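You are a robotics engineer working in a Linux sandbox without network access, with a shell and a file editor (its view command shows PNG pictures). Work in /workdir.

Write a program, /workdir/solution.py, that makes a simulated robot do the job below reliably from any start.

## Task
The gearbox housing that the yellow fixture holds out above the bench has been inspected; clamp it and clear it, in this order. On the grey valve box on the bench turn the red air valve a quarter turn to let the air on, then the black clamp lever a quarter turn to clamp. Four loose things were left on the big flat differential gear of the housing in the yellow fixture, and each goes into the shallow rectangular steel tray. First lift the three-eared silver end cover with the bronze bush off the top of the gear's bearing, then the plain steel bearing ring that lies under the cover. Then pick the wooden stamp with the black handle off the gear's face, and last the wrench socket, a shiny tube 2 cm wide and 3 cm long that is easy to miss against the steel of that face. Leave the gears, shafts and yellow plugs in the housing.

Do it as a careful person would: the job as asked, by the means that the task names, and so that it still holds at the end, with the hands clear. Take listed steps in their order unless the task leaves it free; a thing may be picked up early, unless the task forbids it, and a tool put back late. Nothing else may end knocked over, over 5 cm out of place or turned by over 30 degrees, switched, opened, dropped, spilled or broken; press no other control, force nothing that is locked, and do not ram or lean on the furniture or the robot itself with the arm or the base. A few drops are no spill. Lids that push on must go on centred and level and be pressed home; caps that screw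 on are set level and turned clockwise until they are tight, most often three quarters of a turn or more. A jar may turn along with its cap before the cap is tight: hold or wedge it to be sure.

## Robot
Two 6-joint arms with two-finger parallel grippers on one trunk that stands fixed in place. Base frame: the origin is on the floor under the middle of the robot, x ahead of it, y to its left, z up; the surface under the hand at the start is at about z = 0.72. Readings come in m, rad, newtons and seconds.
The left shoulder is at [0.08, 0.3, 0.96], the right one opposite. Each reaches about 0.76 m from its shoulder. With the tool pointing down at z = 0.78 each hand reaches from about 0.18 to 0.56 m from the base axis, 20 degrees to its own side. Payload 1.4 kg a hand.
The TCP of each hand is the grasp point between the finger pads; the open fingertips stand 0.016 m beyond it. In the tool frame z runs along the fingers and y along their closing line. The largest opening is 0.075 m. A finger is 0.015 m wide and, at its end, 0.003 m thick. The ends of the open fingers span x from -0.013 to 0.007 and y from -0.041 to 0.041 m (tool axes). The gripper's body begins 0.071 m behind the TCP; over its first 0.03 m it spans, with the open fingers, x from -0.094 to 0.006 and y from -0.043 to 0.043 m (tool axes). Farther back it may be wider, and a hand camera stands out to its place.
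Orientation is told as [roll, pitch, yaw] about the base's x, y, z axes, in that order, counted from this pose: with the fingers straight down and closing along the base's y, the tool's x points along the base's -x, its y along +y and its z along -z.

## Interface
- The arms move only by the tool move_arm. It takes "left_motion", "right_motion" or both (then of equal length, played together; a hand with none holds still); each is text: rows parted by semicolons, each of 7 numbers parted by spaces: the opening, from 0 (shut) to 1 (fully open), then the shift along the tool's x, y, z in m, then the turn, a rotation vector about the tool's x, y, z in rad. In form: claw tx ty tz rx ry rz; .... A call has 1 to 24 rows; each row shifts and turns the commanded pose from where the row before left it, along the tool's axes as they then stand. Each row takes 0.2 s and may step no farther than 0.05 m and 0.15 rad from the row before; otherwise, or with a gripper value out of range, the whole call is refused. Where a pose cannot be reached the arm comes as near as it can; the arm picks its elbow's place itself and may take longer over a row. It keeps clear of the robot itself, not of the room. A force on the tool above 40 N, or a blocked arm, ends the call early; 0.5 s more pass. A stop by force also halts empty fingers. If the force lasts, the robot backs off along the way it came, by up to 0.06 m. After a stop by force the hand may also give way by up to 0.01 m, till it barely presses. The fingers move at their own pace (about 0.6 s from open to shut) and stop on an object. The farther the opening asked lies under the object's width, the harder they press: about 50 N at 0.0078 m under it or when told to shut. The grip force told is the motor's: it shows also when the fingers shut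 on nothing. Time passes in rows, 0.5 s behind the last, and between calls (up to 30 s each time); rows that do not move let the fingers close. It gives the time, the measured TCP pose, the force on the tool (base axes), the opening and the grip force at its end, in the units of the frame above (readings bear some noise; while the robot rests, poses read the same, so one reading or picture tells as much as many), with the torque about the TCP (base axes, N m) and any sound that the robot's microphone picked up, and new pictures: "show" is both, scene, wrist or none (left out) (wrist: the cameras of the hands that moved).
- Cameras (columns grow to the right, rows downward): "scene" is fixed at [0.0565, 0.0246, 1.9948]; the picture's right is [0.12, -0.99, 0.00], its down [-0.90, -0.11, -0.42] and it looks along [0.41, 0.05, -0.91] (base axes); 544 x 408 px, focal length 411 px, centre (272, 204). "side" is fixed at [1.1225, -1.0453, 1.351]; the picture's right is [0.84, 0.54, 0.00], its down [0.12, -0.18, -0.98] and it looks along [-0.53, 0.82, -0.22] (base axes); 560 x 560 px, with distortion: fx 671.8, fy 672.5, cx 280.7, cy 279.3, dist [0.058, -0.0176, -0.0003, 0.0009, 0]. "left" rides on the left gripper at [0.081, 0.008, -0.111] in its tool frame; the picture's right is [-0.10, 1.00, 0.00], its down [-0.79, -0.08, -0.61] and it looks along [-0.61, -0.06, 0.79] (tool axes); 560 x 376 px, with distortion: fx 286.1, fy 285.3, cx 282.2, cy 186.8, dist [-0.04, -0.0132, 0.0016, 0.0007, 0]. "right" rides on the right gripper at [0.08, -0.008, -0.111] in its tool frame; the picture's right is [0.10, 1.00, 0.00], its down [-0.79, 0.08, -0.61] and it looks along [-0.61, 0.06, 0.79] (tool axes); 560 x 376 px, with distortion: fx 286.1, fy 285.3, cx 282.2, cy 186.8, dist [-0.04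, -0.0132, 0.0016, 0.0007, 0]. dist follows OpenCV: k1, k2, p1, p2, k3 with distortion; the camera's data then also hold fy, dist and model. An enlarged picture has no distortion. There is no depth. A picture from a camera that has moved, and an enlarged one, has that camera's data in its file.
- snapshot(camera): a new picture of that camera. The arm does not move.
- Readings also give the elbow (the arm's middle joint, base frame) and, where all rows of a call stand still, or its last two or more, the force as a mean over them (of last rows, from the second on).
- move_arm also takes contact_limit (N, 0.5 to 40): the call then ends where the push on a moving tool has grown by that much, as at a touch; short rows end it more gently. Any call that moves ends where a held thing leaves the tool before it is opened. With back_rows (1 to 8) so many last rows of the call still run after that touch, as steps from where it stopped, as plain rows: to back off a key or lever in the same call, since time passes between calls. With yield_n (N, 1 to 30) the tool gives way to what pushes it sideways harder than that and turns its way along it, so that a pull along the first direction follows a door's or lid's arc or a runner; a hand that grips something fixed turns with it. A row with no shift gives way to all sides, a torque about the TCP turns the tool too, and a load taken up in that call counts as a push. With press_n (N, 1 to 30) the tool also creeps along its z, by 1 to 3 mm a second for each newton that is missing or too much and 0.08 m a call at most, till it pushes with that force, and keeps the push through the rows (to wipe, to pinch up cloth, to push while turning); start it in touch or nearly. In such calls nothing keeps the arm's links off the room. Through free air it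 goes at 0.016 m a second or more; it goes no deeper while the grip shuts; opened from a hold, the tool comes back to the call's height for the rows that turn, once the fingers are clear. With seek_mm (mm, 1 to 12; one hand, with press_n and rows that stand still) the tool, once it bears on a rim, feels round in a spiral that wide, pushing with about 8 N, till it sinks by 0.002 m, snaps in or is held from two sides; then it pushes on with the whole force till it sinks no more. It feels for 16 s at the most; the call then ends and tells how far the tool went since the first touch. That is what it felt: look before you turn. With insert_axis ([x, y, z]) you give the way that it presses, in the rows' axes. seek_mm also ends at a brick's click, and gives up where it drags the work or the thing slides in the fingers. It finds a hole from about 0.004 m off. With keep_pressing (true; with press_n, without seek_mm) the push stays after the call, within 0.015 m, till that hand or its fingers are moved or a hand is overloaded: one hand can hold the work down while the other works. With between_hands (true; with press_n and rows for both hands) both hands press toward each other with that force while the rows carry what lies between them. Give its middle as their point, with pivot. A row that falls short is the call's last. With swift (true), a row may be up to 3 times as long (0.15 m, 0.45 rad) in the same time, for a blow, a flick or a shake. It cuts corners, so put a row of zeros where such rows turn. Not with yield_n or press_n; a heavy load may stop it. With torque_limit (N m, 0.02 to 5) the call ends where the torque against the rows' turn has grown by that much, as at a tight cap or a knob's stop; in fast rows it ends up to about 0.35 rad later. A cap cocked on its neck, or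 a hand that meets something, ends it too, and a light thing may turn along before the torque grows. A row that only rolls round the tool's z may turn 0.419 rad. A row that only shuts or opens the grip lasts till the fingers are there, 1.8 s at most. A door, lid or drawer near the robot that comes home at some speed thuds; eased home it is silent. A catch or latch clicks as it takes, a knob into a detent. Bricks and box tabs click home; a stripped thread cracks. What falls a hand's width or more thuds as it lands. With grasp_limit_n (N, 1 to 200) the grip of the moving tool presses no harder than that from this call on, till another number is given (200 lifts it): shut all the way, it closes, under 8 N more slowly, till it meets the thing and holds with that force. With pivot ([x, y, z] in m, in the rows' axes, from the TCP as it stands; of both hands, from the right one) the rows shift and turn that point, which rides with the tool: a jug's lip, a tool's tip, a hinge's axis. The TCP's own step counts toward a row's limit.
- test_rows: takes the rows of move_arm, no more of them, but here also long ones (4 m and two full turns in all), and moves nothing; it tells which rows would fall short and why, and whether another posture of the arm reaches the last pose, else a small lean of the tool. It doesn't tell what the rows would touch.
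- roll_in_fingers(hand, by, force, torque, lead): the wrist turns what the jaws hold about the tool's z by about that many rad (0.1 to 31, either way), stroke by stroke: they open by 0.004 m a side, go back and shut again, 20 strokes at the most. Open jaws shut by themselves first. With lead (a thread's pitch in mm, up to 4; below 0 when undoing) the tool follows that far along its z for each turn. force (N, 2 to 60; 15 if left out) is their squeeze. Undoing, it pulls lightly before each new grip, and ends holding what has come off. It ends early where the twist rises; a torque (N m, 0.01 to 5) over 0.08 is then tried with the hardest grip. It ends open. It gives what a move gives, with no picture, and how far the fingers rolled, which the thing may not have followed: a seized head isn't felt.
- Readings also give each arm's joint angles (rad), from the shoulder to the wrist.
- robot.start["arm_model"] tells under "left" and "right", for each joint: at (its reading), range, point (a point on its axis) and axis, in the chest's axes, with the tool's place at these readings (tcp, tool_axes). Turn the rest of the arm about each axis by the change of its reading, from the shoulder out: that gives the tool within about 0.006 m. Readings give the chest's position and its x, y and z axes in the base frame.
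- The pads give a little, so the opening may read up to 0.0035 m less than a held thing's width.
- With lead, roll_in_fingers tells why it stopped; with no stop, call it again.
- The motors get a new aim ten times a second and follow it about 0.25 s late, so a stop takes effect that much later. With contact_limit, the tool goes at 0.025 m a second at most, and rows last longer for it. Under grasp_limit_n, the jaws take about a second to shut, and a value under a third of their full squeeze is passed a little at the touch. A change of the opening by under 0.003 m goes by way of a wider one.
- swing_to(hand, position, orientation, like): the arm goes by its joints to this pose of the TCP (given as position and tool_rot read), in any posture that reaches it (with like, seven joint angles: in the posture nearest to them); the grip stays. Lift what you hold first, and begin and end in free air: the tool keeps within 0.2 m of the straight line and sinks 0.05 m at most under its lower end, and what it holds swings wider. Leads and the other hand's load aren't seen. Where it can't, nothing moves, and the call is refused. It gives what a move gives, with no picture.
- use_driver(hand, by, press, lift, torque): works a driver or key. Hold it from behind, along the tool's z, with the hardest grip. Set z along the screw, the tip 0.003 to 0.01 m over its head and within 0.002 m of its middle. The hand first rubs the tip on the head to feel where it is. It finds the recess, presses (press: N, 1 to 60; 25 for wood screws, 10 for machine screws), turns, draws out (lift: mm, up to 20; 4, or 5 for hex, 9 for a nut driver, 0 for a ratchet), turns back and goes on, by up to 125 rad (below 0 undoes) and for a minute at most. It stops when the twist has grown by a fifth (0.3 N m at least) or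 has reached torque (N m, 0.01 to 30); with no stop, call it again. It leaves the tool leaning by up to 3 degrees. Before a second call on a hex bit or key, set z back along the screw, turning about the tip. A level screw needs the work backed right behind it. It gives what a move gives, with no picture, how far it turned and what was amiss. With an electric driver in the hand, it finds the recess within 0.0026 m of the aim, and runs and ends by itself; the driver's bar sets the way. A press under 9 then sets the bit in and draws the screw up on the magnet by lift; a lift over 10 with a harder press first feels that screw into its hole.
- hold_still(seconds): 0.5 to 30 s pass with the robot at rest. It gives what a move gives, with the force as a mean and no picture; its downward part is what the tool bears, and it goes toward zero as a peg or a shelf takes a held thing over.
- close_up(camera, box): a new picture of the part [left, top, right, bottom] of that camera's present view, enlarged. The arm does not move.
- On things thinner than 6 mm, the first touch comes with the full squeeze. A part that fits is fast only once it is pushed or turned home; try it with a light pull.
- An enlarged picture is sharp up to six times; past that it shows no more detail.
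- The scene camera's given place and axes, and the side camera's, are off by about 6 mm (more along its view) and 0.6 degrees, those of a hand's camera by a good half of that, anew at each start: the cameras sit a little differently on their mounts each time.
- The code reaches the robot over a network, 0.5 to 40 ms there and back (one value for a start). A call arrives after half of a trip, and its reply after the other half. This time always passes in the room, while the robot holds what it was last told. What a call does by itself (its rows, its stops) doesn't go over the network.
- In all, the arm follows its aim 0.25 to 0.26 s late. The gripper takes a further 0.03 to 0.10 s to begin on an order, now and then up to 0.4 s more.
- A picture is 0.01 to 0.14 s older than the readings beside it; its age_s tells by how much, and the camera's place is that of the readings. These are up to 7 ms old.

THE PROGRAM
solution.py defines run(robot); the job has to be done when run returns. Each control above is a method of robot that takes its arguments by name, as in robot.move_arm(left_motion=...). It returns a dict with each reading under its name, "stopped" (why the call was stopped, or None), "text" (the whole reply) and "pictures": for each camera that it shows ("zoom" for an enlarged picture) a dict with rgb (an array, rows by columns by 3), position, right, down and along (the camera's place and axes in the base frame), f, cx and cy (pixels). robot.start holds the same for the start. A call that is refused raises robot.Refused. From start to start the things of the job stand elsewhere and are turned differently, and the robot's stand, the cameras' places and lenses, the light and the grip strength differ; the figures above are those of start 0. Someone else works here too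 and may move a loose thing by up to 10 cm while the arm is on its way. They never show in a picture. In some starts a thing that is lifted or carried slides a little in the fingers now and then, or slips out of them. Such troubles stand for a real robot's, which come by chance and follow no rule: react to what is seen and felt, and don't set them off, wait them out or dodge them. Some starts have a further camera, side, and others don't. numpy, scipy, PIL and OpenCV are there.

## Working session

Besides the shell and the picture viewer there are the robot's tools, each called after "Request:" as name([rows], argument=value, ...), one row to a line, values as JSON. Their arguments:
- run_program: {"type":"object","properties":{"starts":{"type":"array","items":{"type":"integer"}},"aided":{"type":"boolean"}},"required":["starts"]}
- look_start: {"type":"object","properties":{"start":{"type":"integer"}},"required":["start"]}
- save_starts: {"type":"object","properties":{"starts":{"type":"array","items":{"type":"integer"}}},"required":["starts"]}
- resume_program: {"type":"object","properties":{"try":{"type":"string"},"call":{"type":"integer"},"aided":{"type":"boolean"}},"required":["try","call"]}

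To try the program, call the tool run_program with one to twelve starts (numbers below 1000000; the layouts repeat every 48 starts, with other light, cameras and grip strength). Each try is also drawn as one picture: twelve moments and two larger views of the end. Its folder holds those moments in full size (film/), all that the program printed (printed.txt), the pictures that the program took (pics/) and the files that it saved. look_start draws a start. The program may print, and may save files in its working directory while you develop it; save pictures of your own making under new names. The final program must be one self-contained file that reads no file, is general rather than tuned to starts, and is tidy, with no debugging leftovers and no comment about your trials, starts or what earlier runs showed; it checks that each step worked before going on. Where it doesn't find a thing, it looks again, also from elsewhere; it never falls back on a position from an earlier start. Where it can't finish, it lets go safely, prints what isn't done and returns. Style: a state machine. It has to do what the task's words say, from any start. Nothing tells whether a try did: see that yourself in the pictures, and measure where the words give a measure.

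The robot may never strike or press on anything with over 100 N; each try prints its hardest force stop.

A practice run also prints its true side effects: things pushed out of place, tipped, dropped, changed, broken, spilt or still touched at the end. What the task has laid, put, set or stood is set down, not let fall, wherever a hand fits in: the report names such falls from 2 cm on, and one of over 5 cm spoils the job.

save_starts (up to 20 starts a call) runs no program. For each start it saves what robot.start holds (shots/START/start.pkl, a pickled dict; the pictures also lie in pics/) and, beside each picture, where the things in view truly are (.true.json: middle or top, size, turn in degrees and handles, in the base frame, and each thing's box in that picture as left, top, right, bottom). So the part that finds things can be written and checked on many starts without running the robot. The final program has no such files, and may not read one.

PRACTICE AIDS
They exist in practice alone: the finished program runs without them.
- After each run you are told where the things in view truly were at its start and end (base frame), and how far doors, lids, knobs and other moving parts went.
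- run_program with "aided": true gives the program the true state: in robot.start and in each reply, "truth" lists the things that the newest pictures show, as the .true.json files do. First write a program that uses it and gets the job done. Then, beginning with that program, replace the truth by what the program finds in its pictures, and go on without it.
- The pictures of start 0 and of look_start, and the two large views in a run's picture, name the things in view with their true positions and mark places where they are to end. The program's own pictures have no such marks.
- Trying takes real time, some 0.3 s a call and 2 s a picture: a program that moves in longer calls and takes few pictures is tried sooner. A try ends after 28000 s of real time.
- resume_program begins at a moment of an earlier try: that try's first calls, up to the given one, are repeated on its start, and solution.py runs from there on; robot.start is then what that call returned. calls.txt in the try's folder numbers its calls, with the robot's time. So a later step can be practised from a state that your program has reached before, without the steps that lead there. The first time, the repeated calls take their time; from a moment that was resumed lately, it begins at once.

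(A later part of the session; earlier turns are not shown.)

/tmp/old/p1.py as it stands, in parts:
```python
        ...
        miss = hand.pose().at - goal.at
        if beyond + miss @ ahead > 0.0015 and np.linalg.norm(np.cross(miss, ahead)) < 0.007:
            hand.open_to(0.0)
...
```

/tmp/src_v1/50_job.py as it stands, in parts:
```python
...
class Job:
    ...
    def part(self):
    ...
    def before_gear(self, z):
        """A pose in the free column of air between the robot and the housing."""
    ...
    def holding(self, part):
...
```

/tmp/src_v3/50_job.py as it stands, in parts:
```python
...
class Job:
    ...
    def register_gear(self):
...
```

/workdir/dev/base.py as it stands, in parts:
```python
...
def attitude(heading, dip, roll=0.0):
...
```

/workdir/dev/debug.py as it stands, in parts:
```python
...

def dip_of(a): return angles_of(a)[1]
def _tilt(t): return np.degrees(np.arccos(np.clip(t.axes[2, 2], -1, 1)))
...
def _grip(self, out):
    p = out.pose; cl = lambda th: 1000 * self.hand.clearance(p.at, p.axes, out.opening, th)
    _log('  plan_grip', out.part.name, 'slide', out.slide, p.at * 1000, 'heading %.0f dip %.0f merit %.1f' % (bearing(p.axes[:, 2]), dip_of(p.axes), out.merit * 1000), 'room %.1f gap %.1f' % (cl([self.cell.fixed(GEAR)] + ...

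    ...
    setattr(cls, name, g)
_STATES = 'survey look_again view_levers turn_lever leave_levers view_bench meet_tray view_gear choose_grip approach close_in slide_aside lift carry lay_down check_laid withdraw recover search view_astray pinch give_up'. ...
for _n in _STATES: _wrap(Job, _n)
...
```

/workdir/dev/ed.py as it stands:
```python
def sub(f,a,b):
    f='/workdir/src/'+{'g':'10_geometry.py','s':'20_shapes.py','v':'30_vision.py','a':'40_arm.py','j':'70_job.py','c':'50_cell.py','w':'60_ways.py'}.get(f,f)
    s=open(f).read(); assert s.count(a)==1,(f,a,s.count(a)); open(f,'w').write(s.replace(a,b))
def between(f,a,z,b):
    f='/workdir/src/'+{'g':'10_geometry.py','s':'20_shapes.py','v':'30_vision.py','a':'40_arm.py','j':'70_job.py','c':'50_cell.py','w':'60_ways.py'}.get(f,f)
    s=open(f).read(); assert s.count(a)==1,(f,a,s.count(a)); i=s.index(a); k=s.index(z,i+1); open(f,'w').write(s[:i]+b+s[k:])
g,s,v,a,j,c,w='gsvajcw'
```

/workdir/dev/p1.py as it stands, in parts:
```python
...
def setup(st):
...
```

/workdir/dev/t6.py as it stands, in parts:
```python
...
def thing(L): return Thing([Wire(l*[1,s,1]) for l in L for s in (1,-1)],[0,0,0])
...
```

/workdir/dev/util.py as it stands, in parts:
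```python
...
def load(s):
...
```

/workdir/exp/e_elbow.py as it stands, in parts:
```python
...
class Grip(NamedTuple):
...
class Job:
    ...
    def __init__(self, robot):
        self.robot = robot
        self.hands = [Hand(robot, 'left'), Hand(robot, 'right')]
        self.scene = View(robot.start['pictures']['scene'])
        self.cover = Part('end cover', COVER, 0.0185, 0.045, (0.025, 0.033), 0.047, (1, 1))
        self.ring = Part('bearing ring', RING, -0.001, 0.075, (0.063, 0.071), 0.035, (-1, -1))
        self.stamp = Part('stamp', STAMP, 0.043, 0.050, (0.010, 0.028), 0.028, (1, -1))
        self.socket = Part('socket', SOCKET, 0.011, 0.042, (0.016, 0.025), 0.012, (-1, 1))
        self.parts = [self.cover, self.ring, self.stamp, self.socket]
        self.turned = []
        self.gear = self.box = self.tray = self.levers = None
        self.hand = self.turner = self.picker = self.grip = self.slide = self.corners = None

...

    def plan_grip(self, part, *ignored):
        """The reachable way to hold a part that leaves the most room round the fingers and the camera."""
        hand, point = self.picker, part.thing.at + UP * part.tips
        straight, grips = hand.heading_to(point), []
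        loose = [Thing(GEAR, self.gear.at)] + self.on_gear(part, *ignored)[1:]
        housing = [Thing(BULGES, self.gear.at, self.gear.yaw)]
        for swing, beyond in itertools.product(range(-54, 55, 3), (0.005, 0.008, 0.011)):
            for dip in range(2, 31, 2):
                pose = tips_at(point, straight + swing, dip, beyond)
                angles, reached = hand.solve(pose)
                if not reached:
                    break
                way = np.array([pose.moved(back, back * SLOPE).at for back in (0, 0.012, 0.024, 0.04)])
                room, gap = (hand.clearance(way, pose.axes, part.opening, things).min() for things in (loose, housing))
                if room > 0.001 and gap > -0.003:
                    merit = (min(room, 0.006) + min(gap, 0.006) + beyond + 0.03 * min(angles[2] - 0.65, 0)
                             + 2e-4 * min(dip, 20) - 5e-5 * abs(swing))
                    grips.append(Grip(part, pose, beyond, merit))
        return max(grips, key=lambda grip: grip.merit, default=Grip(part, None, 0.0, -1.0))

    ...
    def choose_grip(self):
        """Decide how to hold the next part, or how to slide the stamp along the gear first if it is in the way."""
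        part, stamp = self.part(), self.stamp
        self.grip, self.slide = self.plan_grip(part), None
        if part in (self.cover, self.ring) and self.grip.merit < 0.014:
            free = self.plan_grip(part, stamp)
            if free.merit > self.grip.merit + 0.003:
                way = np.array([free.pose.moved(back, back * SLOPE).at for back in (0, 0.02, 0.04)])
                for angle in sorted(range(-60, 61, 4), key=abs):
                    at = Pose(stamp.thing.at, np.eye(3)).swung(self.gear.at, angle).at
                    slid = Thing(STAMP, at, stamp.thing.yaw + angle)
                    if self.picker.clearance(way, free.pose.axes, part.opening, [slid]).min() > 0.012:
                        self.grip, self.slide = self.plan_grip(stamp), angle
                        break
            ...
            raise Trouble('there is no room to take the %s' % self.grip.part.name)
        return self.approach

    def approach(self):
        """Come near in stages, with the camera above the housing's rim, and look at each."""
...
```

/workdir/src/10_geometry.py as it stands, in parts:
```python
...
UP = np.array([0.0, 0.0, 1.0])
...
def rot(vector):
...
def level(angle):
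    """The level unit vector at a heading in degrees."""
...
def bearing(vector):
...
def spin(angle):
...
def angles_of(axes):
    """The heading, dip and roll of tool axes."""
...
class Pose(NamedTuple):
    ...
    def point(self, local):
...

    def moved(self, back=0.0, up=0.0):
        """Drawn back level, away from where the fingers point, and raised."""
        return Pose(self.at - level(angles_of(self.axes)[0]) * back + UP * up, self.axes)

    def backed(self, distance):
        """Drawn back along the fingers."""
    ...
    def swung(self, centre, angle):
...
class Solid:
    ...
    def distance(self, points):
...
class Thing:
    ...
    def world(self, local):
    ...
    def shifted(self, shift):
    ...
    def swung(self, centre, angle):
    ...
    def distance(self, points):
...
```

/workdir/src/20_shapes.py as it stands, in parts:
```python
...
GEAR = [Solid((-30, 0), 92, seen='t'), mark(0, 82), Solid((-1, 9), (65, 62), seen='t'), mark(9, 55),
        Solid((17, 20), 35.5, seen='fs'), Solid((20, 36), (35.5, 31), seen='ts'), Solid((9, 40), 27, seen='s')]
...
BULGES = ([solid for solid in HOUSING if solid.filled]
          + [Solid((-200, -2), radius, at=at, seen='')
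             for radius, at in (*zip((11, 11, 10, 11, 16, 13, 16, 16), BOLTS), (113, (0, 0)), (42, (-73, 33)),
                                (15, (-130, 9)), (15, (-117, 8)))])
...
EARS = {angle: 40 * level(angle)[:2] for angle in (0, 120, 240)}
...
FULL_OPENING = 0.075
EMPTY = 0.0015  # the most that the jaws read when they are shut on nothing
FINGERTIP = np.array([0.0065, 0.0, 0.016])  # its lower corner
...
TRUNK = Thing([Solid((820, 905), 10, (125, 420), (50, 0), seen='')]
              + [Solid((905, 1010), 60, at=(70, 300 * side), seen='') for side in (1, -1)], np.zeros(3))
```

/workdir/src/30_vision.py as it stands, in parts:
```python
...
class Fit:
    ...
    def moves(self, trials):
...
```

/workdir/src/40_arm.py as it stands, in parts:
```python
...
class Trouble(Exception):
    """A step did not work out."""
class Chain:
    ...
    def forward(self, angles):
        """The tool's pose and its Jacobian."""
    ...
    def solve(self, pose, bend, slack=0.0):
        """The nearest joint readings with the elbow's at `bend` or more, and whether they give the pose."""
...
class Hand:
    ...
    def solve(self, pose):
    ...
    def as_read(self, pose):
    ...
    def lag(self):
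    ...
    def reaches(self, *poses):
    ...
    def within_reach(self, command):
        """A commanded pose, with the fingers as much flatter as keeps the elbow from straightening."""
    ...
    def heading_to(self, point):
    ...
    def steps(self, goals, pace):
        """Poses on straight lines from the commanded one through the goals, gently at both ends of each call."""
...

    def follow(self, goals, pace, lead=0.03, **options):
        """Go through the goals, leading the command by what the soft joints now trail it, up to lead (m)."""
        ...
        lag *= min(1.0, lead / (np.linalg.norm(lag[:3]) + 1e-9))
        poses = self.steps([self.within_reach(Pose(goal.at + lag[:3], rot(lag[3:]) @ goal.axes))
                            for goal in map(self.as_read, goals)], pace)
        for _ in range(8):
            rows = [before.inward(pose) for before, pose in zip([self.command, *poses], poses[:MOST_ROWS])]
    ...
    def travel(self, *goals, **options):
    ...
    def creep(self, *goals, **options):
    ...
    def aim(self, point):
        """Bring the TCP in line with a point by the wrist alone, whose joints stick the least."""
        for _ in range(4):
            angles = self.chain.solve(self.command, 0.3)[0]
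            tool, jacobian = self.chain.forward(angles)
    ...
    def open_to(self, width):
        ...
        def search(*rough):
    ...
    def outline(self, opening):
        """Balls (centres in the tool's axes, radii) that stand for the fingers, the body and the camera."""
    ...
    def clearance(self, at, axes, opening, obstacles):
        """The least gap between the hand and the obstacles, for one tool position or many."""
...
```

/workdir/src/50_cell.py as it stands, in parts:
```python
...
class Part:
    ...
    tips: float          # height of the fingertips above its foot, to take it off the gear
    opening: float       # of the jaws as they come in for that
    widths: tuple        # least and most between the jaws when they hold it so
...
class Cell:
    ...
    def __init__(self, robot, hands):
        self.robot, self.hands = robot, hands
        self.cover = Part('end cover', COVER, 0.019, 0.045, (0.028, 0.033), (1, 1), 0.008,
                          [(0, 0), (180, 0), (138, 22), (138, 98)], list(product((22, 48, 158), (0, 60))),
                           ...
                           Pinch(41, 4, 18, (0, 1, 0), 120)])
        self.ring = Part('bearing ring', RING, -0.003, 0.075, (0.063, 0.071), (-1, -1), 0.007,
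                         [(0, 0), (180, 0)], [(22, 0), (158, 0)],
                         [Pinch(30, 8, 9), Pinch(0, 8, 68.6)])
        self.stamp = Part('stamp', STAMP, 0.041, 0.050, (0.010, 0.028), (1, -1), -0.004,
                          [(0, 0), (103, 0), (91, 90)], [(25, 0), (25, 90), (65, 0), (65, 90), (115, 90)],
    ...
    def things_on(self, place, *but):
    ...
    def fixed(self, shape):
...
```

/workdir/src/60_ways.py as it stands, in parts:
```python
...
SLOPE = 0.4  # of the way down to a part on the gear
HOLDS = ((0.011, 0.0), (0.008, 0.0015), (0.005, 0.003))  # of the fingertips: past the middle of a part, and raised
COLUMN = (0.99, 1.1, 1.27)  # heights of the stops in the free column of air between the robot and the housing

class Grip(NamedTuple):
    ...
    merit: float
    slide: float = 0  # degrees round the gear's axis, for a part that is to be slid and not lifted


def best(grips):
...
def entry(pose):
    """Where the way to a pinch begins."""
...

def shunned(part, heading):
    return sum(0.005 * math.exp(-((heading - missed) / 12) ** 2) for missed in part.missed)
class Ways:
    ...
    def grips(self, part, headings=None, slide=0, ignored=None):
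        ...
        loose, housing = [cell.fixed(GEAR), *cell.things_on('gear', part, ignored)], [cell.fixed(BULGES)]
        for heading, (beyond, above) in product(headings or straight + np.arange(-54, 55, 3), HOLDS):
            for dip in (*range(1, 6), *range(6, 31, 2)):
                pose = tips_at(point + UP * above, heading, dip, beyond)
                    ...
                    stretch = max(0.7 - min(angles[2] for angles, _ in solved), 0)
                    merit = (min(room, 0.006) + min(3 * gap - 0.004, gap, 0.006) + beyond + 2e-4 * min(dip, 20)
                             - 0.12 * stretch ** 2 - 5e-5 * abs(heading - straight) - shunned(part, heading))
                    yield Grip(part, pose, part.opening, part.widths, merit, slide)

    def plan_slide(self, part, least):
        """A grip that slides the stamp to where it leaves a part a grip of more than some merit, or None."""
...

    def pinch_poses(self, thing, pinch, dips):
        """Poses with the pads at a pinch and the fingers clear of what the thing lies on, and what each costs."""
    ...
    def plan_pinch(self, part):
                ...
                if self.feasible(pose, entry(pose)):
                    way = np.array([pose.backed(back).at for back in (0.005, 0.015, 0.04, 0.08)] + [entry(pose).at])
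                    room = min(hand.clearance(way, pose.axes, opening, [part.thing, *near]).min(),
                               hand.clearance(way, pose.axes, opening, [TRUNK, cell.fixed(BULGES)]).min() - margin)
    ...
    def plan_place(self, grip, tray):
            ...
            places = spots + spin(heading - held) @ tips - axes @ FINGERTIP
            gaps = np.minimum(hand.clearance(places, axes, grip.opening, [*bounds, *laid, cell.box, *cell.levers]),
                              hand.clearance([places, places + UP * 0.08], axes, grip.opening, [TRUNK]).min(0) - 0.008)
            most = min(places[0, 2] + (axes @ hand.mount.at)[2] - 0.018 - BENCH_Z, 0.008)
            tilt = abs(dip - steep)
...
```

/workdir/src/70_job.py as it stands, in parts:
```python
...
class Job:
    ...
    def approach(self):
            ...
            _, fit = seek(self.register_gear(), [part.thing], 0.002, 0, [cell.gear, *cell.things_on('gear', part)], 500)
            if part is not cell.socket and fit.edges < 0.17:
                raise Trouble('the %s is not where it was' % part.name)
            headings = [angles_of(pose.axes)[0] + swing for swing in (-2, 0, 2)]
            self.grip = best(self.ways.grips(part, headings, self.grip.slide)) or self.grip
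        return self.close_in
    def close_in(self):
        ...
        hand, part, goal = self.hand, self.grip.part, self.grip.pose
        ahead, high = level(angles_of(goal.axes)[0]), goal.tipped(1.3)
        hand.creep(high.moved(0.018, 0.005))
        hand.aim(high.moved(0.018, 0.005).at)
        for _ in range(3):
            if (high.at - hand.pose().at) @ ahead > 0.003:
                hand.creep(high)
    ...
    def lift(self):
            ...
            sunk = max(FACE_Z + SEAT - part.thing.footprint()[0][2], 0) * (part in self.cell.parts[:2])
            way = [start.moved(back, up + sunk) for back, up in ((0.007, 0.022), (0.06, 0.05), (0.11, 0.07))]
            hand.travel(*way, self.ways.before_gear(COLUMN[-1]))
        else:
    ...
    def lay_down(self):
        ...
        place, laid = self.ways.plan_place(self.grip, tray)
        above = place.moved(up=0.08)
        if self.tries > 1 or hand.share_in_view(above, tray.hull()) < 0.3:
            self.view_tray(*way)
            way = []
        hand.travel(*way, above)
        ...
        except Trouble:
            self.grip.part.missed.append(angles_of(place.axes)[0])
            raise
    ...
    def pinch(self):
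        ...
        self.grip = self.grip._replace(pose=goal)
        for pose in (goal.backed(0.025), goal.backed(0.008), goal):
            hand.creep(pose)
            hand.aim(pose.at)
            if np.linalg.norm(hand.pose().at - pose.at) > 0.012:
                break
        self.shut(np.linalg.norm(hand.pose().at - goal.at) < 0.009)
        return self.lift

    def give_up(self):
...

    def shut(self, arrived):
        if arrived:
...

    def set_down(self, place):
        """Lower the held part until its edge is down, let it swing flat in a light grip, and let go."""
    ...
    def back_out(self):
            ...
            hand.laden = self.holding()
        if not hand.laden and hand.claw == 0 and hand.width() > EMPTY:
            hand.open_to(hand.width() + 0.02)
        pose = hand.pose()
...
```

```bash
cd /workdir/dev; cat lib.py | head -12; cat > b1.py <<'E'
from lib import *
import pickle,collections
D=pickle.load(open('../runs/064_start4/body.pkl','rb'))
print(collections.Counter(re.sub(r'[-\d.]+','#',d[5])[:140] for d in D).most_common(8))
c=np.array([d[4] for d in D])*1000; bad=np.array(['body' in d[5] for d in D])
for lo in range(-12,45,4): m=(c>=lo)&(c<lo+4); print(lo,m.sum(),bad[m].sum())
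for d in sorted([d for d in D if 'body' in d[5]],key=lambda d:-d[4])[:14]: print(d[0],(d[1]*1000).round(),np.round(angles_of(d[2])),d[3],round(d[4]*1000),d[6].round(2))
E
export PYTHONPATH=.:$PYTHONPATH; python b1.py
```

```text
import glob as _g
for _f in sorted(_g.glob('/workdir/src/*.py')): exec(compile(open(_f).read(),_f,'exec'))
from util import load,loadpic,sheet
import glob,time,pickle,json
np.set_printoptions(suppress=True,linewidth=200,precision=4)
def draw(view,pairs,s=1,flip=False,col=(255,0,0),im=None,txt=None):
    if im is None: im=cv2.resize(view.rgb,None,fx=s,fy=s,interpolation=cv2.INTER_CUBIC) if s!=1 else view.rgb.copy()
    if pairs is not None and len(pairs):
      for u,v in np.rint((view.pixels(pairs[:,0])+0.5)*s-0.5).astype(int):
        if 0<=u<im.shape[1] and 0<=v<im.shape[0]: im[v,u]=col; im[v,max(u-1,0)]=col
    if flip: im=im[::-1,::-1].copy()
    if txt: cv2.putText(im,txt,(4,16),0,0.5,(255,255,0),1,cv2.LINE_AA)
[('every row is in reach', 663), ("left hand would fall short: row # (row #: the arm would meet the robot's body; short by # m and # rad; no clear posture reaches the last pos", 16), ("right hand would fall short: row # (row #: the arm would meet the robot's body; short by # m and # rad; no clear posture reaches the last po", 11), ("right hand would fall short: row # (row #: the arm would meet the robot's body; short by # m and # rad; another posture of the arm reaches t", 5), ("left hand would fall short: row # (row #: the arm would meet the robot's body; short by # m and # rad; another posture of the arm reaches th", 4), ('right hand would fall short: row # (row #: the arm would meet the other arm; short by # m and # rad; no clear posture reaches the last pose ', 1)]
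-12 53 12
-8 60 14
-4 51 4
0 54 2
4 59 4
8 45 0
12 40 0
16 55 0
20 58 0
24 35 0
28 49 0
32 42 0
36 40 0
40 44 0
44 15 0
left [258. 488. 810.] [ 7. 46. -0.] 1.0 7 [-0.99 -0.    2.73 -0.14  1.02 -0.71]
right [ 234. -487.  738.] [-22.  74.   0.] 0.3 7 [-0.82  0.38  2.52 -0.01  1.46 -0.42]
right [312. -73. 758.] [-23.  48.   0.] 0.3 6 [0.96 0.53 2.22 0.21 2.28 1.3 ]
right [ 304. -497.  737.] [-8. 36.  0.] 1.0 5 [-0.92  0.62  2.75 -1.    0.96 -0.53]
right [ 213. -433.  872.] [-40.  72.   0.] 1.0 2 [-0.72 -0.31  2.52  0.63  1.57 -0.01]
left [267. 467. 821.] [13. 42.  0.] 0.3 1 [-0.9  -0.13  2.86 -0.3   1.09 -0.49]
left [322. -55. 794.] [ 5. 39.  0.] 1.0 -1 [1.16 0.66 1.89 0.21 2.4  1.06]
right [ 306. -334.  783.] [-29.  44.   0.] 1.0 -2 [ 0.05  0.06  2.99 -0.64  1.96  0.4 ]
right [ 297. -399.  792.] [-38.  42.  -0.] 1.0 -3 [-0.25  0.02  3.   -0.68  1.87  0.28]
left [269. 371. 779.] [-31.  63.   0.] 1.0 -3 [-0.46  0.05  2.71  0.11  1.18 -0.95]
left [242. 498. 743.] [19. 46.  0.] 1.0 -5 [-1.03  0.41  2.86 -0.77  1.11 -0.54]
left [282. 311. 743.] [-28.  55.  -0.] 0.3 -5 [-0.22  0.25  2.92 -0.52  1.19 -0.61]
left [318. 224. 784.] [-4. 47.  0.] 0.3 -5 [ 0.38  0.09  2.9  -0.57  1.78  0.23]
left [310.   4. 769.] [-15.  45.  -0.] 0.3 -5 [ 1.03  0.5   2.33 -0.31  2.08  0.6 ]
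```

```bash
cd /workdir/dev; cat > b2.py <<'E'
from p1 import *
cell,hand,w=setup(4)
D=pickle.load(open('../runs/064_start4/body.pkl','rb'))
H={h.side:h for h in cell.hands}
bad=np.array(['body' in d[5] for d in D])
P=[];
for d in D:
    c,r=H[d[0]].outline(d[3]*.075); P.append((d[1]+c@d[2].T)*[1,H[d[0]].outward,1])
P=np.array(P); 
groups={'fing':slice(0,64),'body':slice(64,94),'wrist':slice(94,97),'cam':slice(97,None)}
G={k:(TRUNK.distance(P[:,s])-r[s]).min(1)*1000 for k,s in groups.items()}
print('bad')
for i in np.nonzero(bad)[0]: print({k:round(v[i]) for k,v in G.items()},'cam',(P[i,100]*1000).round(),re.search(r'short by [^;]*',D[i][5])[0][9:])
print('good with cam in')
for i in np.nonzero(~bad&(G['cam']<-3))[0]: print((P[i,100]*1000).round().astype(int),end=' ')
print([(k,((G[k]<0)&~bad).sum()) for k in G])
E
export PYTHONPATH=.:$PYTHONPATH; python b2.py
```

```text
bad
{'fing': 9, 'body': -5, 'wrist': 19, 'cam': -11} cam [ 90. 431. 849.] 0.046 m and 0.105 rad
{'fing': 81, 'body': 49, 'wrist': -1, 'cam': 0} cam [173. -58. 801.] 0.005 m and 0.0 rad
{'fing': -5, 'body': -2, 'wrist': 46, 'cam': 45} cam [242. 331. 929.] 0.007 m and 0.052 rad
{'fing': 25, 'body': 14, 'wrist': 23, 'cam': -3} cam [159. 447. 847.] 0.038 m and 0.052 rad
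{'fing': 33, 'body': -6, 'wrist': 9, 'cam': 36} cam [ 59. 474. 796.] 0.151 m and 0.157 rad
{'fing': 39, 'body': 17, 'wrist': 17, 'cam': -7} cam [163. 187. 810.] 0.064 m and 0.244 rad
{'fing': 28, 'body': -11, 'wrist': 2, 'cam': 59} cam [ 92. 481. 717.] 0.185 m and 0.332 rad
{'fing': 34, 'body': 7, 'wrist': 22, 'cam': 37} cam [111. 478. 837.] 0.076 m and 0.105 rad
{'fing': 24, 'body': -9, 'wrist': -5, 'cam': -8} cam [161. 305. 803.] 0.095 m and 0.384 rad
{'fing': 76, 'body': 50, 'wrist': 37, 'cam': -8} cam [173. 305. 814.] 0.023 m and 0.052 rad
{'fing': 55, 'body': 17, 'wrist': -5, 'cam': 2} cam [161. 385. 791.] 0.049 m and 0.087 rad
{'fing': 32, 'body': 31, 'wrist': 70, 'cam': -6} cam [140. 305. 946.] 0.008 m and 0.035 rad
{'fing': 42, 'body': 11, 'wrist': 7, 'cam': 1} cam [120. 443. 837.] 0.068 m and 0.122 rad
{'fing': 72, 'body': 38, 'wrist': -5, 'cam': 0} cam [169.  50. 792.] 0.036 m and 0.035 rad
{'fing': 11, 'body': -11, 'wrist': -1, 'cam': 33} cam [242. 317. 821.] 0.017 m and 0.105 rad
{'fing': 38, 'body': 52, 'wrist': 82, 'cam': -5} cam [129. 338. 969.] 0.01 m and 0.017 rad
{'fing': 56, 'body': 31, 'wrist': -1, 'cam': -6} cam [148. 272. 800.] 0.06 m and 0.122 rad
{'fing': -7, 'body': 3, 'wrist': 57, 'cam': 64} cam [269.  -3. 897.] 0.009 m and 0.035 rad
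{'fing': 85, 'body': 55, 'wrist': 14, 'cam': -5} cam [172. 243. 812.] 0.01 m and 0.017 rad
{'fing': 50, 'body': 5, 'wrist': -5, 'cam': 35} cam [100. 458. 768.] 0.16 m and 0.279 rad
{'fing': 92, 'body': 48, 'wrist': 5, 'cam': 61} cam [155. 484. 737.] 0.081 m and 0.122 rad
{'fing': -8, 'body': -12, 'wrist': 26, 'cam': 61} cam [282. 234. 908.] 0.012 m and 0.105 rad
{'fing': 71, 'body': 52, 'wrist': 30, 'cam': -9} cam [178.  -4. 815.] 0.004 m and 0.0 rad
{'fing': 22, 'body': 31, 'wrist': 76, 'cam': 2} cam [115. 362. 961.] 0.041 m and 0.14 rad
{'fing': -2, 'body': -11, 'wrist': 6, 'cam': 5} cam [203. 333. 873.] 0.028 m and 0.157 rad
{'fing': 0, 'body': -12, 'wrist': 34, 'cam': 69} cam [300. 336. 865.] 0.004 m and 0.035 rad
{'fing': 53, 'body': 25, 'wrist': 3, 'cam': -6} cam [126. 436. 818.] 0.092 m and 0.175 rad
{'fing': 36, 'body': 16, 'wrist': 6, 'cam': -3} cam [174. 315. 808.] 0.04 m and 0.157 rad
{'fing': 50, 'body': 28, 'wrist': 4, 'cam': -2} cam [172. 271. 803.] 0.025 m and 0.105 rad
{'fing': 75, 'body': 40, 'wrist': 7, 'cam': 6} cam [175.  23. 790.] 0.02 m and 0.052 rad
{'fing': 3, 'body': -3, 'wrist': -2, 'cam': -8} cam [ 99. 435. 875.] 0.005 m and 0.0 rad
{'fing': -2, 'body': -8, 'wrist': 34, 'cam': 77} cam [307. -13. 880.] 0.008 m and 0.035 rad
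{'fing': 54, 'body': 38, 'wrist': 33, 'cam': 7} cam [122. 451. 831.] 0.099 m and 0.175 rad
{'fing': 28, 'body': -2, 'wrist': -9, 'cam': 31} cam [117. 471. 795.] 0.11 m and 0.122 rad
{'fing': 86, 'body': 53, 'wrist': -7, 'cam': 7} cam [170. 300. 783.] 0.011 m and 0.017 rad
{'fing': -8, 'body': -9, 'wrist': 28, 'cam': 73} cam [105. 525. 775.] 0.13 m and 0.262 rad
good with cam in
[187 182 865] [188 -91 809] [ 79 438 899] [139 301 978] [105 433 896] [192 424 828] [164 250 910] [193 301 825] [186  35 910] [168 443 876] [133 357 914] [190 329 903] [ 95  10 914] [ 111 -163  916] [194  66 899] [159  51 916] [190 -28 875] [188 325 862] [ 188 -110  817] [191  79 833] [157 432 883] [198 315 870] [181 429 904] [192 301 852] [195  29 900] [190 311 853] [174  85 910] [191 -85 903] [192  18 841] [193  98 858] [189  64 853] [ 86 -99 913] [120  40 914] [191 109 853] [108 351 912] [153 247 917] [161 384 917] [185 355 813] [166 193 916] [194 384 823] [ 110 -115  912] [111 -96 918] [127 325 915] [193  25 855] [168 341 917] [192 377 877] [('fing', np.int64(36)), ('body', np.int64(38)), ('wrist', np.int64(15)), ('cam', np.int64(59))]
```

View /workdir/start0/pics/000_side.png

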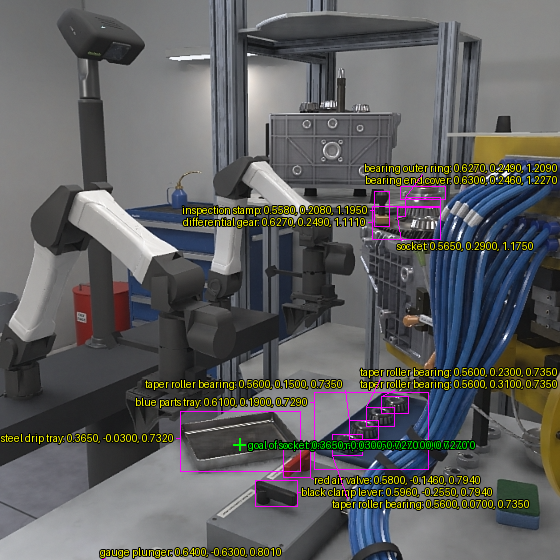

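```bash
cd /workdir/dev; grep -A3 '^\[267.8' ../runs/060_start19/moves.txt | cut -c1-190; grep "plan_place" ../runs/060_start19/log.txt | head -2; cat > b3.py <<'E'
from p1 import *
cell,hand,w=setup(19)
import sys
groups={'fing':slice(0,64),'body':slice(64,94),'wrist':slice(94,97),'cam':slice(97,None)}
m=[l for l in open('../runs/060_start19/moves.txt') if l.startswith('[275.3')][0]
q=np.array(eval(re.findall(r'\[[^\]]*\]',m)[6]))[hand.chain.free]
p=hand.chain.forward(q)[0]; c,r=hand.outline(.068); P=p.at+c@p.axes.T
print(p.at,angles_of(p.axes),{k:round((TRUNK.distance(P[s])-r[s]).min()*1000) for k,s in groups.items()},P[100])
h=cell.hands[0]; p=h.chain.forward(np.array([0.62,-0.12,2.79,-0.32,1.7,0.14]))[0]; c,r=h.outline(.075); P=p.at+c@p.axes.T
print(p.at,angles_of(p.axes),{k:round((TRUNK.distance(P[s])-r[s]).min()*1000) for k,s in groups.items()},P[100])
E
export PYTHONPATH=.:$PYTHONPATH; python b3.py; cat q1.py; sed -n 135,210p ../src/10_geometry.py; grep -l "robot's body" ../runs/0[4-6]*/log.txt
```

```text
[267.8] right 16 cmd [ 290.3 -270.8  885.6] read-cmd [-2.4  1.1 -1.1] [ 0.3  0.7 -0.6] F [-3.  -1.2 -3. ] T [0.08, -0.04, 0.02] w 67.8 [0.09, -0.41, 0.0, 2.57, 0.49, 1.4, -0.4] []
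[274.4] right 24 cmd [ 265.3 -311.   842.6] read-cmd [0. 0. 0.] [0. 0. 0.] F [-2.1 -1.3  0.5] T [0.01, 0.06, -0.01] w 67.8 [0.32, -0.4, 0.0, 2.81, 0.3, 2.22, 0.79] ["right hand out of reach,
[275.3] right 15 cmd [ 265.2 -310.6  842.3] read-cmd [0. 0. 0.] [0. 0. 0.] F [-1.6 -2.4 -0.1] T [0.03, 0.02, 0.05] w 67.8 [0.33, -0.39, 0.0, 2.81, 0.3, 2.22, 0.79] ["right hand out of reach,
[276.2] right 15 cmd [ 265.2 -310.6  842.3] read-cmd [0. 0. 0.] [0. 0. 0.] F [-0.5 -2.1 -0.2] T [0.06, -0.01, 0.04] w 67.8 [0.33, -0.39, 0.0, 2.81, 0.3, 2.22, 0.79] ["right hand out of reach
[153.7]   plan_place [ 286.6 -279.2  757.3] [69.1 40.   0. ] gap 10.4 local [24. 40.  4.]
[254.0]   plan_place [ 249.6 -337.6  741.3] [-81.  40.   0.] gap -5.5 local [ 42. -40.   4.]
[ 0.265  -0.3098  0.8414] (np.float64(-36.80088884517867), np.float64(46.90246344321055), np.float64(-5.599748470634123)) {'fing': 12, 'body': 8, 'wrist': 34, 'cam': -48} [ 0.1436 -0.2267  0.8704]
[0.3076 0.1423 0.8315] (np.float64(-24.638483989645295), np.float64(44.17793025856396), np.float64(-0.5485592617858003)) {'fing': 54, 'body': 31, 'wrist': 38, 'cam': -22} [0.1768 0.2124 0.8526]
from p1 import *
import sys
out={}
for st in range(int(sys.argv[2]),48,2):
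    cell,hand,w=setup(st); row=[]
    try:
        p=w.over_bench(cell.tray); row.append(np.r_[p.at*1000,angles_of(p.axes)].round())
        for part in cell.parts[:1]:
            part.stood=part.thing
            g=w.plan_grip(part); part.place='astray'; p,laid=w.plan_place(g,cell.tray); row.append(np.r_[p.at*1000,angles_of(p.axes)].round())
    except Trouble as e: row.append(str(e))
    print(st,*row,flush=True)
        out = np.hypot(np.maximum(x, 0), np.maximum(y, 0)) + np.minimum(np.maximum(x, y), 0)
        across = out - np.interp(z, self.z, self.radius)
        if self.bore.any():
            across = np.maximum(across, np.interp(z, self.z, self.bore) - out)
        along = np.maximum(self.z[0] - z, z - self.z[1])
        return np.where(along > 0, np.hypot(np.maximum(across, 0), along), np.maximum(across, along))


class Wire:
    """An edge through given points, in millimetres."""
    seen, tint, filled, middle = True, None, False, np.zeros(3)

    def __init__(self, points):
        self.points = np.array(points) / 1000.0

    def edges(self, eye, spacing):
        return sample_line(self.points, spacing)


class Thing:
    """A shape in some place: `at` is the origin of its solids, `turn` a heading in degrees or the shape's axes."""

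    def __init__(self, shape, at, turn=0.0):
        self.shape, self.at = shape, np.array(at, float)
        self.axes = turn if np.ndim(turn) else spin(turn)
        self.yaw, self.upright = bearing(self.axes[:, 0]), self.axes[2, 2] > 0.99

    def world(self, local):
        return self.at + np.asarray(local, float) @ self.axes.T

    def local(self, points):
        return (points - self.at) @ self.axes

    def hull(self):
        return self.world(np.concatenate([line for solid in self.shape for line in solid.loops]))

    def footprint(self):
        """The middle of the circle that it stands in, at the height of its lowest point, and that circle's radius."""
        hull = self.hull()
        middle, radius = cv2.minEnclosingCircle(np.float32(hull[:, :2] * 1000))
        return np.r_[np.divide(middle, 1000), hull[:, 2].min()], radius / 1000

    def plinth(self, height):
        """A disc over its footprint, so many millimetres high."""
        at, size = self.footprint()
        return Thing([Solid((-20, height), 1000 * size)], at)

    def shifted(self, shift):
        return Thing(self.shape, self.at + shift, self.axes)

    def swung(self, centre, angle):
        return Thing(self.shape, *Pose(self.at, self.axes).swung(centre, angle))

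    def distance(self, points):
        local = self.local(points)
        return np.min([s.distance(local) for s in self.shape if s.filled] + [np.ones(local.shape[:-1])], axis=0)

    def hides(self, points, eye):
        sight = (eye - points) / np.linalg.norm(eye - points, axis=1, keepdims=True)
        rays = self.local(points[:, None] + sight[:, None] * np.geomspace(0.002, 0.13, 20)[:, None])
        hidden = np.zeros(len(points), bool)
        for solid in self.shape:
            if solid.filled:
                near = np.abs(rays[..., 2] - solid.middle[2]) < np.ptp(solid.z) / 2
                hidden[np.nonzero(near)[0][solid.distance(rays[near]) < -0.0003]] = True
        return hidden

    def sketch(self, view, pixels):
        """Pairs of neighbouring points on the edges, with the tint and a spot inside the solid that each is on.

        Tints count only while the thing stands upright."""
        spacing = pixels * np.linalg.norm(self.at - view.eye) / view.f
        parts = [(solid, solid.edges(self.local(view.eye), spacing)) for solid in self.shape if solid.seen]
        return (self.world(np.concatenate([pairs for _, pairs in parts])),
                np.array([solid.tint if self.upright else None for solid, pairs in parts for _ in pairs]),
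                self.world(np.concatenate([0.6 * pairs[:, 0] + 0.4 * solid.middle for solid, pairs in parts])))
../runs/041_start68/log.txt
../runs/042_start13/log.txt
../runs/059_start8/log.txt
../runs/060_start19/log.txt
../runs/063_start13/log.txt
```

```bash
cd /workdir/dev; export PYTHONPATH=.:$PYTHONPATH; python - <<'E'
from ed import *
sub(g,'''    def moved(self, back=0.0, up=0.0):
        """Drawn back level, away from where the fingers point, and raised."""
        return Pose(self.at - level(angles_of(self.axes)[0]) * back + UP * up, self.axes)
''','''    def heading(self):
        """Where the fingers point, or the hand faces if they point down."""
        return bearing(self.axes[:, 2] + self.axes[:, 0] * self.axes[2, 2])

    def moved(self, back=0.0, up=0.0):
        """Drawn back level, and raised."""
        return Pose(self.at - level(self.heading()) * back + UP * up, self.axes)
''')
sub(a,'''    def follow(self, goals''','''    def round_trunk(self, poses):
        """The steps of a way, led out ahead of the trunk and back again where the hand would meet it."""
        shifts = np.outer(np.arange(0, 0.13, 0.005), [1, 0, 0.5])
        needs = [np.argmax(self.clearance(at + shifts, axes, self.width(), [TRUNK]) > -0.002) for at, axes in poses]
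        extra = max(needs) // 2
        poses, needs = [self.command] * extra + poses + poses[-1:] * extra, [0] * extra + needs + needs[-1:] * extra
        order = np.arange(len(poses))
        ramped = np.max(needs - 2 * np.abs(order - order[:, None]), axis=1)
        return [Pose(at + shift, axes) for (at, axes), shift in zip(poses, shifts[ramped])]

    def follow(self, goals''')
sub(a,'''        poses = self.steps([self.within_reach(Pose(goal.at + lag[:3], rot(lag[3:]) @ goal.axes))
                            for goal in map(self.as_read, goals)], pace)
''','''        goals = [self.within_reach(Pose(at + lag[:3], rot(lag[3:]) @ axes)) for at, axes in map(self.as_read, goals)]
        poses = self.round_trunk(self.steps(goals, pace))
''')
sub(w,'''            gaps = np.minimum(hand.clearance(places, axes, grip.opening, [*bounds, *laid, cell.box, *cell.levers]),
                              hand.clearance([places, places + UP * 0.08], axes, grip.opening, [TRUNK]).min(0) - 0.008)
''','''            gaps = hand.clearance(places, axes, grip.opening, [*bounds, *laid, cell.box, *cell.levers])
            for first, up in product((Pose(places[0], axes), hand.as_read(Pose(places[0], axes))), (0.0, 0.08)):
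                raised = places - places[0] + first.at + UP * up
                gaps = np.minimum(gaps, hand.clearance(raised, first.axes, grip.opening, [TRUNK]) - 0.004)
''')
sub(w,'''HOLDS = ((0.011, 0.0), (0.008, 0.0015), (0.005, 0.003))  # of the fingertips: past the middle of a part, and raised
''','''HOLDS = np.array([(11, 0), (8, 1.5), (8, 3), (5, 3), (4, 0)]) / 1000  # of the fingertips: past a part's middle, raised
''')
sub(w,'''    slide: float = 0  # degrees round the gear's axis, for a part that is to be slid and not lifted
''','''    slide: float = 0  # degrees round the gear's axis, for a part that is to be slid aside and not lifted
    pull: float = 0   # metres, for one that is to be drawn nearer
''')
sub(w,'''        for heading, (beyond, above) in product(headings or straight + np.arange(-54, 55, 3), HOLDS):
''','''        holds = HOLDS[HOLDS[:, 0] > part.past + 0.0035]
        for heading, (beyond, above) in product(headings or straight + np.arange(-54, 55, 3), holds):
''')
sub(w,'''gap, 0.006) + beyond + 2e-4 * min(dip, 20)
                             - 0.12 * stretch ** 2 - 5e-5 * abs(heading - straight) - shunned(part, heading))
                    yield Grip(part, pose, part.opening, part.widths, merit, slide)''','''gap, 0.008) + beyond - above / 2
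                             + 2e-4 * min(dip, 20) - 0.12 * stretch ** 2 - 5e-5 * abs(heading - straight))
                    yield Grip(part, pose, part.opening, part.widths, merit - shunned(part, heading), slide)''')
between(w,'    def plan_grip','    def pinch_poses','''    def plan_pull(self, cover):
        """A pinch of the cover's nearest ear from above and below, to draw it a little nearer on the ring, or None."""
        hand, cell, ring, grips = self.hand, self.cell, self.cell.ring.thing, []
        straight, opening = hand.heading_to(ring.at), 0.026
        pull = 0.013 + (cover.thing.at - ring.at) @ level(straight)
        ear = min((cover.thing.world(np.r_[at, 4] / 1000) for at in EARS.values()), key=level(straight).dot)
        near = [cell.fixed(GEAR + BULGES), *cell.things_on('gear', cover, cell.ring)]
        for swing, roll in product(range(-30, 31, 5), (90, -90)):
            axes = attitude(straight + swing, 2) @ spin(roll)
            places = ear - np.outer(np.arange(0.011, 0.018, 0.001), axes[:, 2])
            free = hand.clearance(places, axes, opening, [ring]) > 0.001
            pose = Pose(places[free.argmax()], axes)
            room = hand.clearance(way_in(pose), axes, opening, near).min()
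            if pull > 0.006 and free.any() and room > 0.002 and hand.reaches(pose, entry(pose)):
                grips.append(Grip(cover, pose, opening, (0.005, 0.013), room - 1e-4 * abs(swing), pull=pull))
        return best(grips)

    def plan_grip(self, part):
        """The best grip for a part on the gear; or, where that is cramped, one that makes more room first."""
        cell, grip = self.cell, best(self.grips(part))
        merit = grip.merit if grip else -0.002
        if part is cell.cover and merit < 0.02:
            grip = self.plan_pull(part) or grip
        if part is cell.ring and cell.stamp.thing and merit < 0.016:
            grip = self.plan_slide(part, merit + 0.002) or grip
        if not grip:
            raise Trouble('there is no room to take the %s' % part.name)
        return grip

''')
sub(w,'''def shunned(''','''def way_in(pose):
    """Places of the TCP on that way."""
    return np.array([pose.backed(back).at for back in (0.005, 0.015, 0.04, 0.08)] + [entry(pose).at])


def shunned(''')
sub(w,'''                    way = np.array([pose.backed(back).at for back in (0.005, 0.015, 0.04, 0.08)] + [entry(pose).at])
''','''                    way = way_in(pose)
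''')
sub(c,'''    opening: float       # of the jaws as''','''    past: float          # how far they must be past its middle, or the jaws squeeze it out
    opening: float       # of the jaws as''')
sub(c,"COVER, 0.019, 0.045","COVER, 0.019, 0.004, 0.045")
sub(c,"RING, -0.003, 0.075","RING, -0.003, 0.0, 0.075")
sub(c,"STAMP, 0.041, 0.050","STAMP, 0.041, 0.003, 0.050")
sub(c,"SOCKET, 0.011, 0.042","SOCKET, 0.011, 0.004, 0.042")
sub(j,'''        return self.approach

''','''        return self.draw_nearer if self.grip.pull else self.approach

    def draw_nearer(self):
        """Slide the cover a little towards the robot, so that the hand can take it with its camera off the housing."""
        hand, grip = self.hand, self.grip
        hand.claw = grip.opening / FULL_OPENING
        hand.travel(hand.pose().moved(0.04), entry(grip.pose))
        for back in (0.06, 0.035):
            hand.follow([grip.pose.backed(back)], back / 4)
            self.register_gear()
        self.reach_in()
        hand.creep(grip.pose.moved(grip.pull + 0.003), lead=0.0)
        hand.open_to(grip.opening)
        hand.creep(grip.pose.backed(0.05))
        hand.travel(entry(grip.pose))
        grip.part.thing = grip.part.stood = grip.part.thing.shifted(-level(grip.pose.heading()) * grip.pull)
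        return self.view_gear

''')
sub(j,'''fit.edges < 0.17:
                raise Trouble('the %s is not where it was' % part.name)
            headings = [angles_of(pose.axes)[0] + swing''','''fit.edges < 0.17:
                part.thing = None if self.grip.slide else part.thing
                raise Trouble('the %s is not where it was' % part.name)
            headings = [pose.heading() + swing''')
sub(j,"level(angles_of(goal.axes)[0]), goal.tipped","level(goal.heading()), goal.tipped")
sub(j,"ahead > 0.0015 and","ahead > part.past and")
sub(j,'''        for pose in (goal.backed(0.025), goal.backed(0.008), goal):
            hand.creep(pose)
            hand.aim(pose.at)
            if np.linalg.norm(hand.pose().at - pose.at) > 0.012:
                break
        self.shut(np.linalg.norm(hand.pose().at - goal.at) < 0.009)
        return self.lift
''','''        self.reach_in()
        return self.lift
''')
between(j,'    def shut(','    def set_down','''    def reach_in(self):
        """Go the last of the way to the grip along the fingers, and shut them."""
        hand, goal = self.hand, self.grip.pose
        for pose in (goal.backed(0.025), goal.backed(0.01), goal):
            hand.creep(pose)
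            hand.aim(pose.at)
            if np.linalg.norm(hand.pose().at - pose.at) > 0.012:
                break
        self.shut(np.linalg.norm(hand.pose().at - goal.at) < 0.009)

    def shut(self, arrived):
        """At first only far enough to feel the part, so that one that gives way is not flung off."""
        for width in (self.grip.widths[0] - 0.001, 0.0):
            if arrived:
                self.hand.open_to(width)
            if not (arrived and self.holding()):
                self.grip.part.missed.append(self.grip.pose.heading())
                raise Trouble('the fingers did not get the %s' % self.grip.part.name)

''')
sub(j,'''        for _ in range(3):
            if hand.pose().at[2] < start.at[2] + 0.012:''','''        for _ in range(4):
            if hand.pose().at[2] < start.at[2] + 0.013:''')
sub(j,'''((0.007, 0.022), (0.06, 0.05), (0.11, 0.07))]
            hand.travel(*way, self.ways.before_gear(COLUMN[-1]))''','''((0.007, 0.022), (0.04, 0.047), (0.11, 0.07))]
            hand.travel(*way, self.ways.before_gear(COLUMN[-1]), lead=0.04)''')
sub(j,"self.grip.part.missed.append(angles_of(place.axes)[0])","self.grip.part.missed.append(place.heading())")
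sub(j,'''        above = place.moved(up=0.08)
''','''        above = place.moved(up=0.08)
        if self.tries > 2:
            self.grip.part.missed.append(place.heading())
''')
sub(j,'''        if not hand.laden and hand.claw == 0 and hand.width() > EMPTY:
            hand.open_to(hand.width() + 0.02)''','''        if not hand.laden and self.grip and EMPTY < hand.width() < self.grip.opening - 0.003:
            hand.open_to(self.grip.opening)''')
sub('../dev/debug.py',"choose_grip approach","choose_grip draw_nearer approach")
sub('../dev/debug.py',"def dip_of(a): return angles_of(a)[1]","def dip_of(a): return angles_of(a)[1] if abs(a[2, 1]) < 0.8 else -np.degrees(np.arcsin(a[2, 2]))")
sub('../dev/debug.py',"'slide', out.slide,","'slide', out.slide or round(out.pull, 4),")
E
grep -n "angles_of" ../src/*.py
cat > b4.py <<'E'
from p1 import *
for st in (33,4):
  for e in (0,2,3.5,5,6.5):
    cell,hand,w=setup(st); hand.beliefs['gear'].error=np.r_[np.radians([0,-.14*e,-.14*e,-.72*e,0,0]),-0.003-0.0046*e,0,0.002]
    out=[]
    def d(g):
        p=g.pose; return '%s h%+.0f d%.0f b%.0f m%.1f gap%.1f e%.2f pull%.0f sl%d'%(g.part.name[-5:],p.heading(),-np.degrees(np.arcsin(p.axes[2,2])),1000*(p.point(FINGERTIP)-g.part.thing.at)@level(p.heading()),g.merit*1000,1000*hand.clearance(*p,g.opening,[cell.fixed(BULGES)]),hand.solve(p)[0][2],g.pull*1000,g.slide)
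    g=w.plan_grip(cell.cover); out.append(d(g))
    if g.pull:
        cell.cover.thing=cell.cover.thing.shifted(-level(g.pose.heading())*g.pull); out.append(d(w.plan_grip(cell.cover)))
    cell.cover.place='tray'; cell.stamp.thing=cell.stamp.thing.swung(cell.gear.at,28); out.append(d(best(w.grips(cell.ring))))
    print(st,e,' | '.join(out),flush=True)
E
python b4.py
```

```text
../src/10_geometry.py:56:def angles_of(axes):
../src/60_ways.py:78:            dip = np.clip(angles_of(hand.pose().axes)[1], np.interp(z, COLUMN[:2], [26, 10]), 60)
../src/60_ways.py:91:        return [top] + [pose for pose in poses if abs(angles_of(pose.axes)[0]) < 80 and hand.reaches(pose)]
../src/60_ways.py:101:        present = angles_of(hand.pose().axes)[1]
../src/60_ways.py:217:                        merit = min(room, 0.008) - cost - 0.002 * rank - shunned(part, angles_of(pose.axes)[0])
../src/60_ways.py:242:        foot, (held, steep, roll) = part.thing.footprint()[0], angles_of(grip.pose.axes)
../src/70_job.py:412:        tilt = angles_of(place.axes)[1] - angles_of(grip.pose.axes)[1]
33 0 cover h-14 d6 b11 m18.2 gap2.9 e0.56 pull0 sl0 |  ring h-14 d12 b8 m17.4 gap2.3 e0.67 pull0 sl0
33 2 cover h-14 d5 b8 m12.5 gap2.6 e0.52 pull0 sl0 |  ring h-14 d10 b4 m15.7 gap4.2 e0.76 pull0 sl0
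33 3.5 cover h-14 d4 b8 m4.2 gap-0.0 e0.49 pull0 sl0 |  ring h-14 d10 b4 m15.6 gap4.2 e0.67 pull0 sl0
33 5 cover h-11 d2 b8 m-3.2 gap-3.2 e0.57 pull0 sl0 |  ring h-14 d8 b4 m13.9 gap2.7 e0.72 pull0 sl0
33 6.5 cover h-11 d1 b8 m-12.4 gap-5.8 e0.53 pull0 sl0 |  ring h-14 d8 b4 m13.2 gap2.7 e0.63 pull0 sl0
4 0 cover h-15 d6 b11 m15.8 gap2.8 e0.51 pull0 sl0 |  ring h-15 d12 b4 m17.5 gap5.9 e0.69 pull0 sl0
4 2 cover h+12 d5 b8 m9.9 gap2.0 e0.50 pull0 sl0 |  ring h-15 d10 b4 m15.4 gap4.2 e0.72 pull0 sl0
4 3.5 cover h-12 d4 b8 m5.3 gap0.3 e0.49 pull0 sl0 |  ring h-15 d10 b4 m14.7 gap4.2 e0.62 pull0 sl0
4 5 cover h+9 d3 b8 m0.6 gap-1.5 e0.51 pull0 sl0 |  ring h-15 d8 b4 m13.1 gap2.3 e0.68 pull0 sl0
4 6.5 cover h+9 d1 b8 m-8.2 gap-4.6 e0.55 pull0 sl0 |  ring h-15 d8 b4 m11.2 gap2.3 e0.57 pull0 sl0
```

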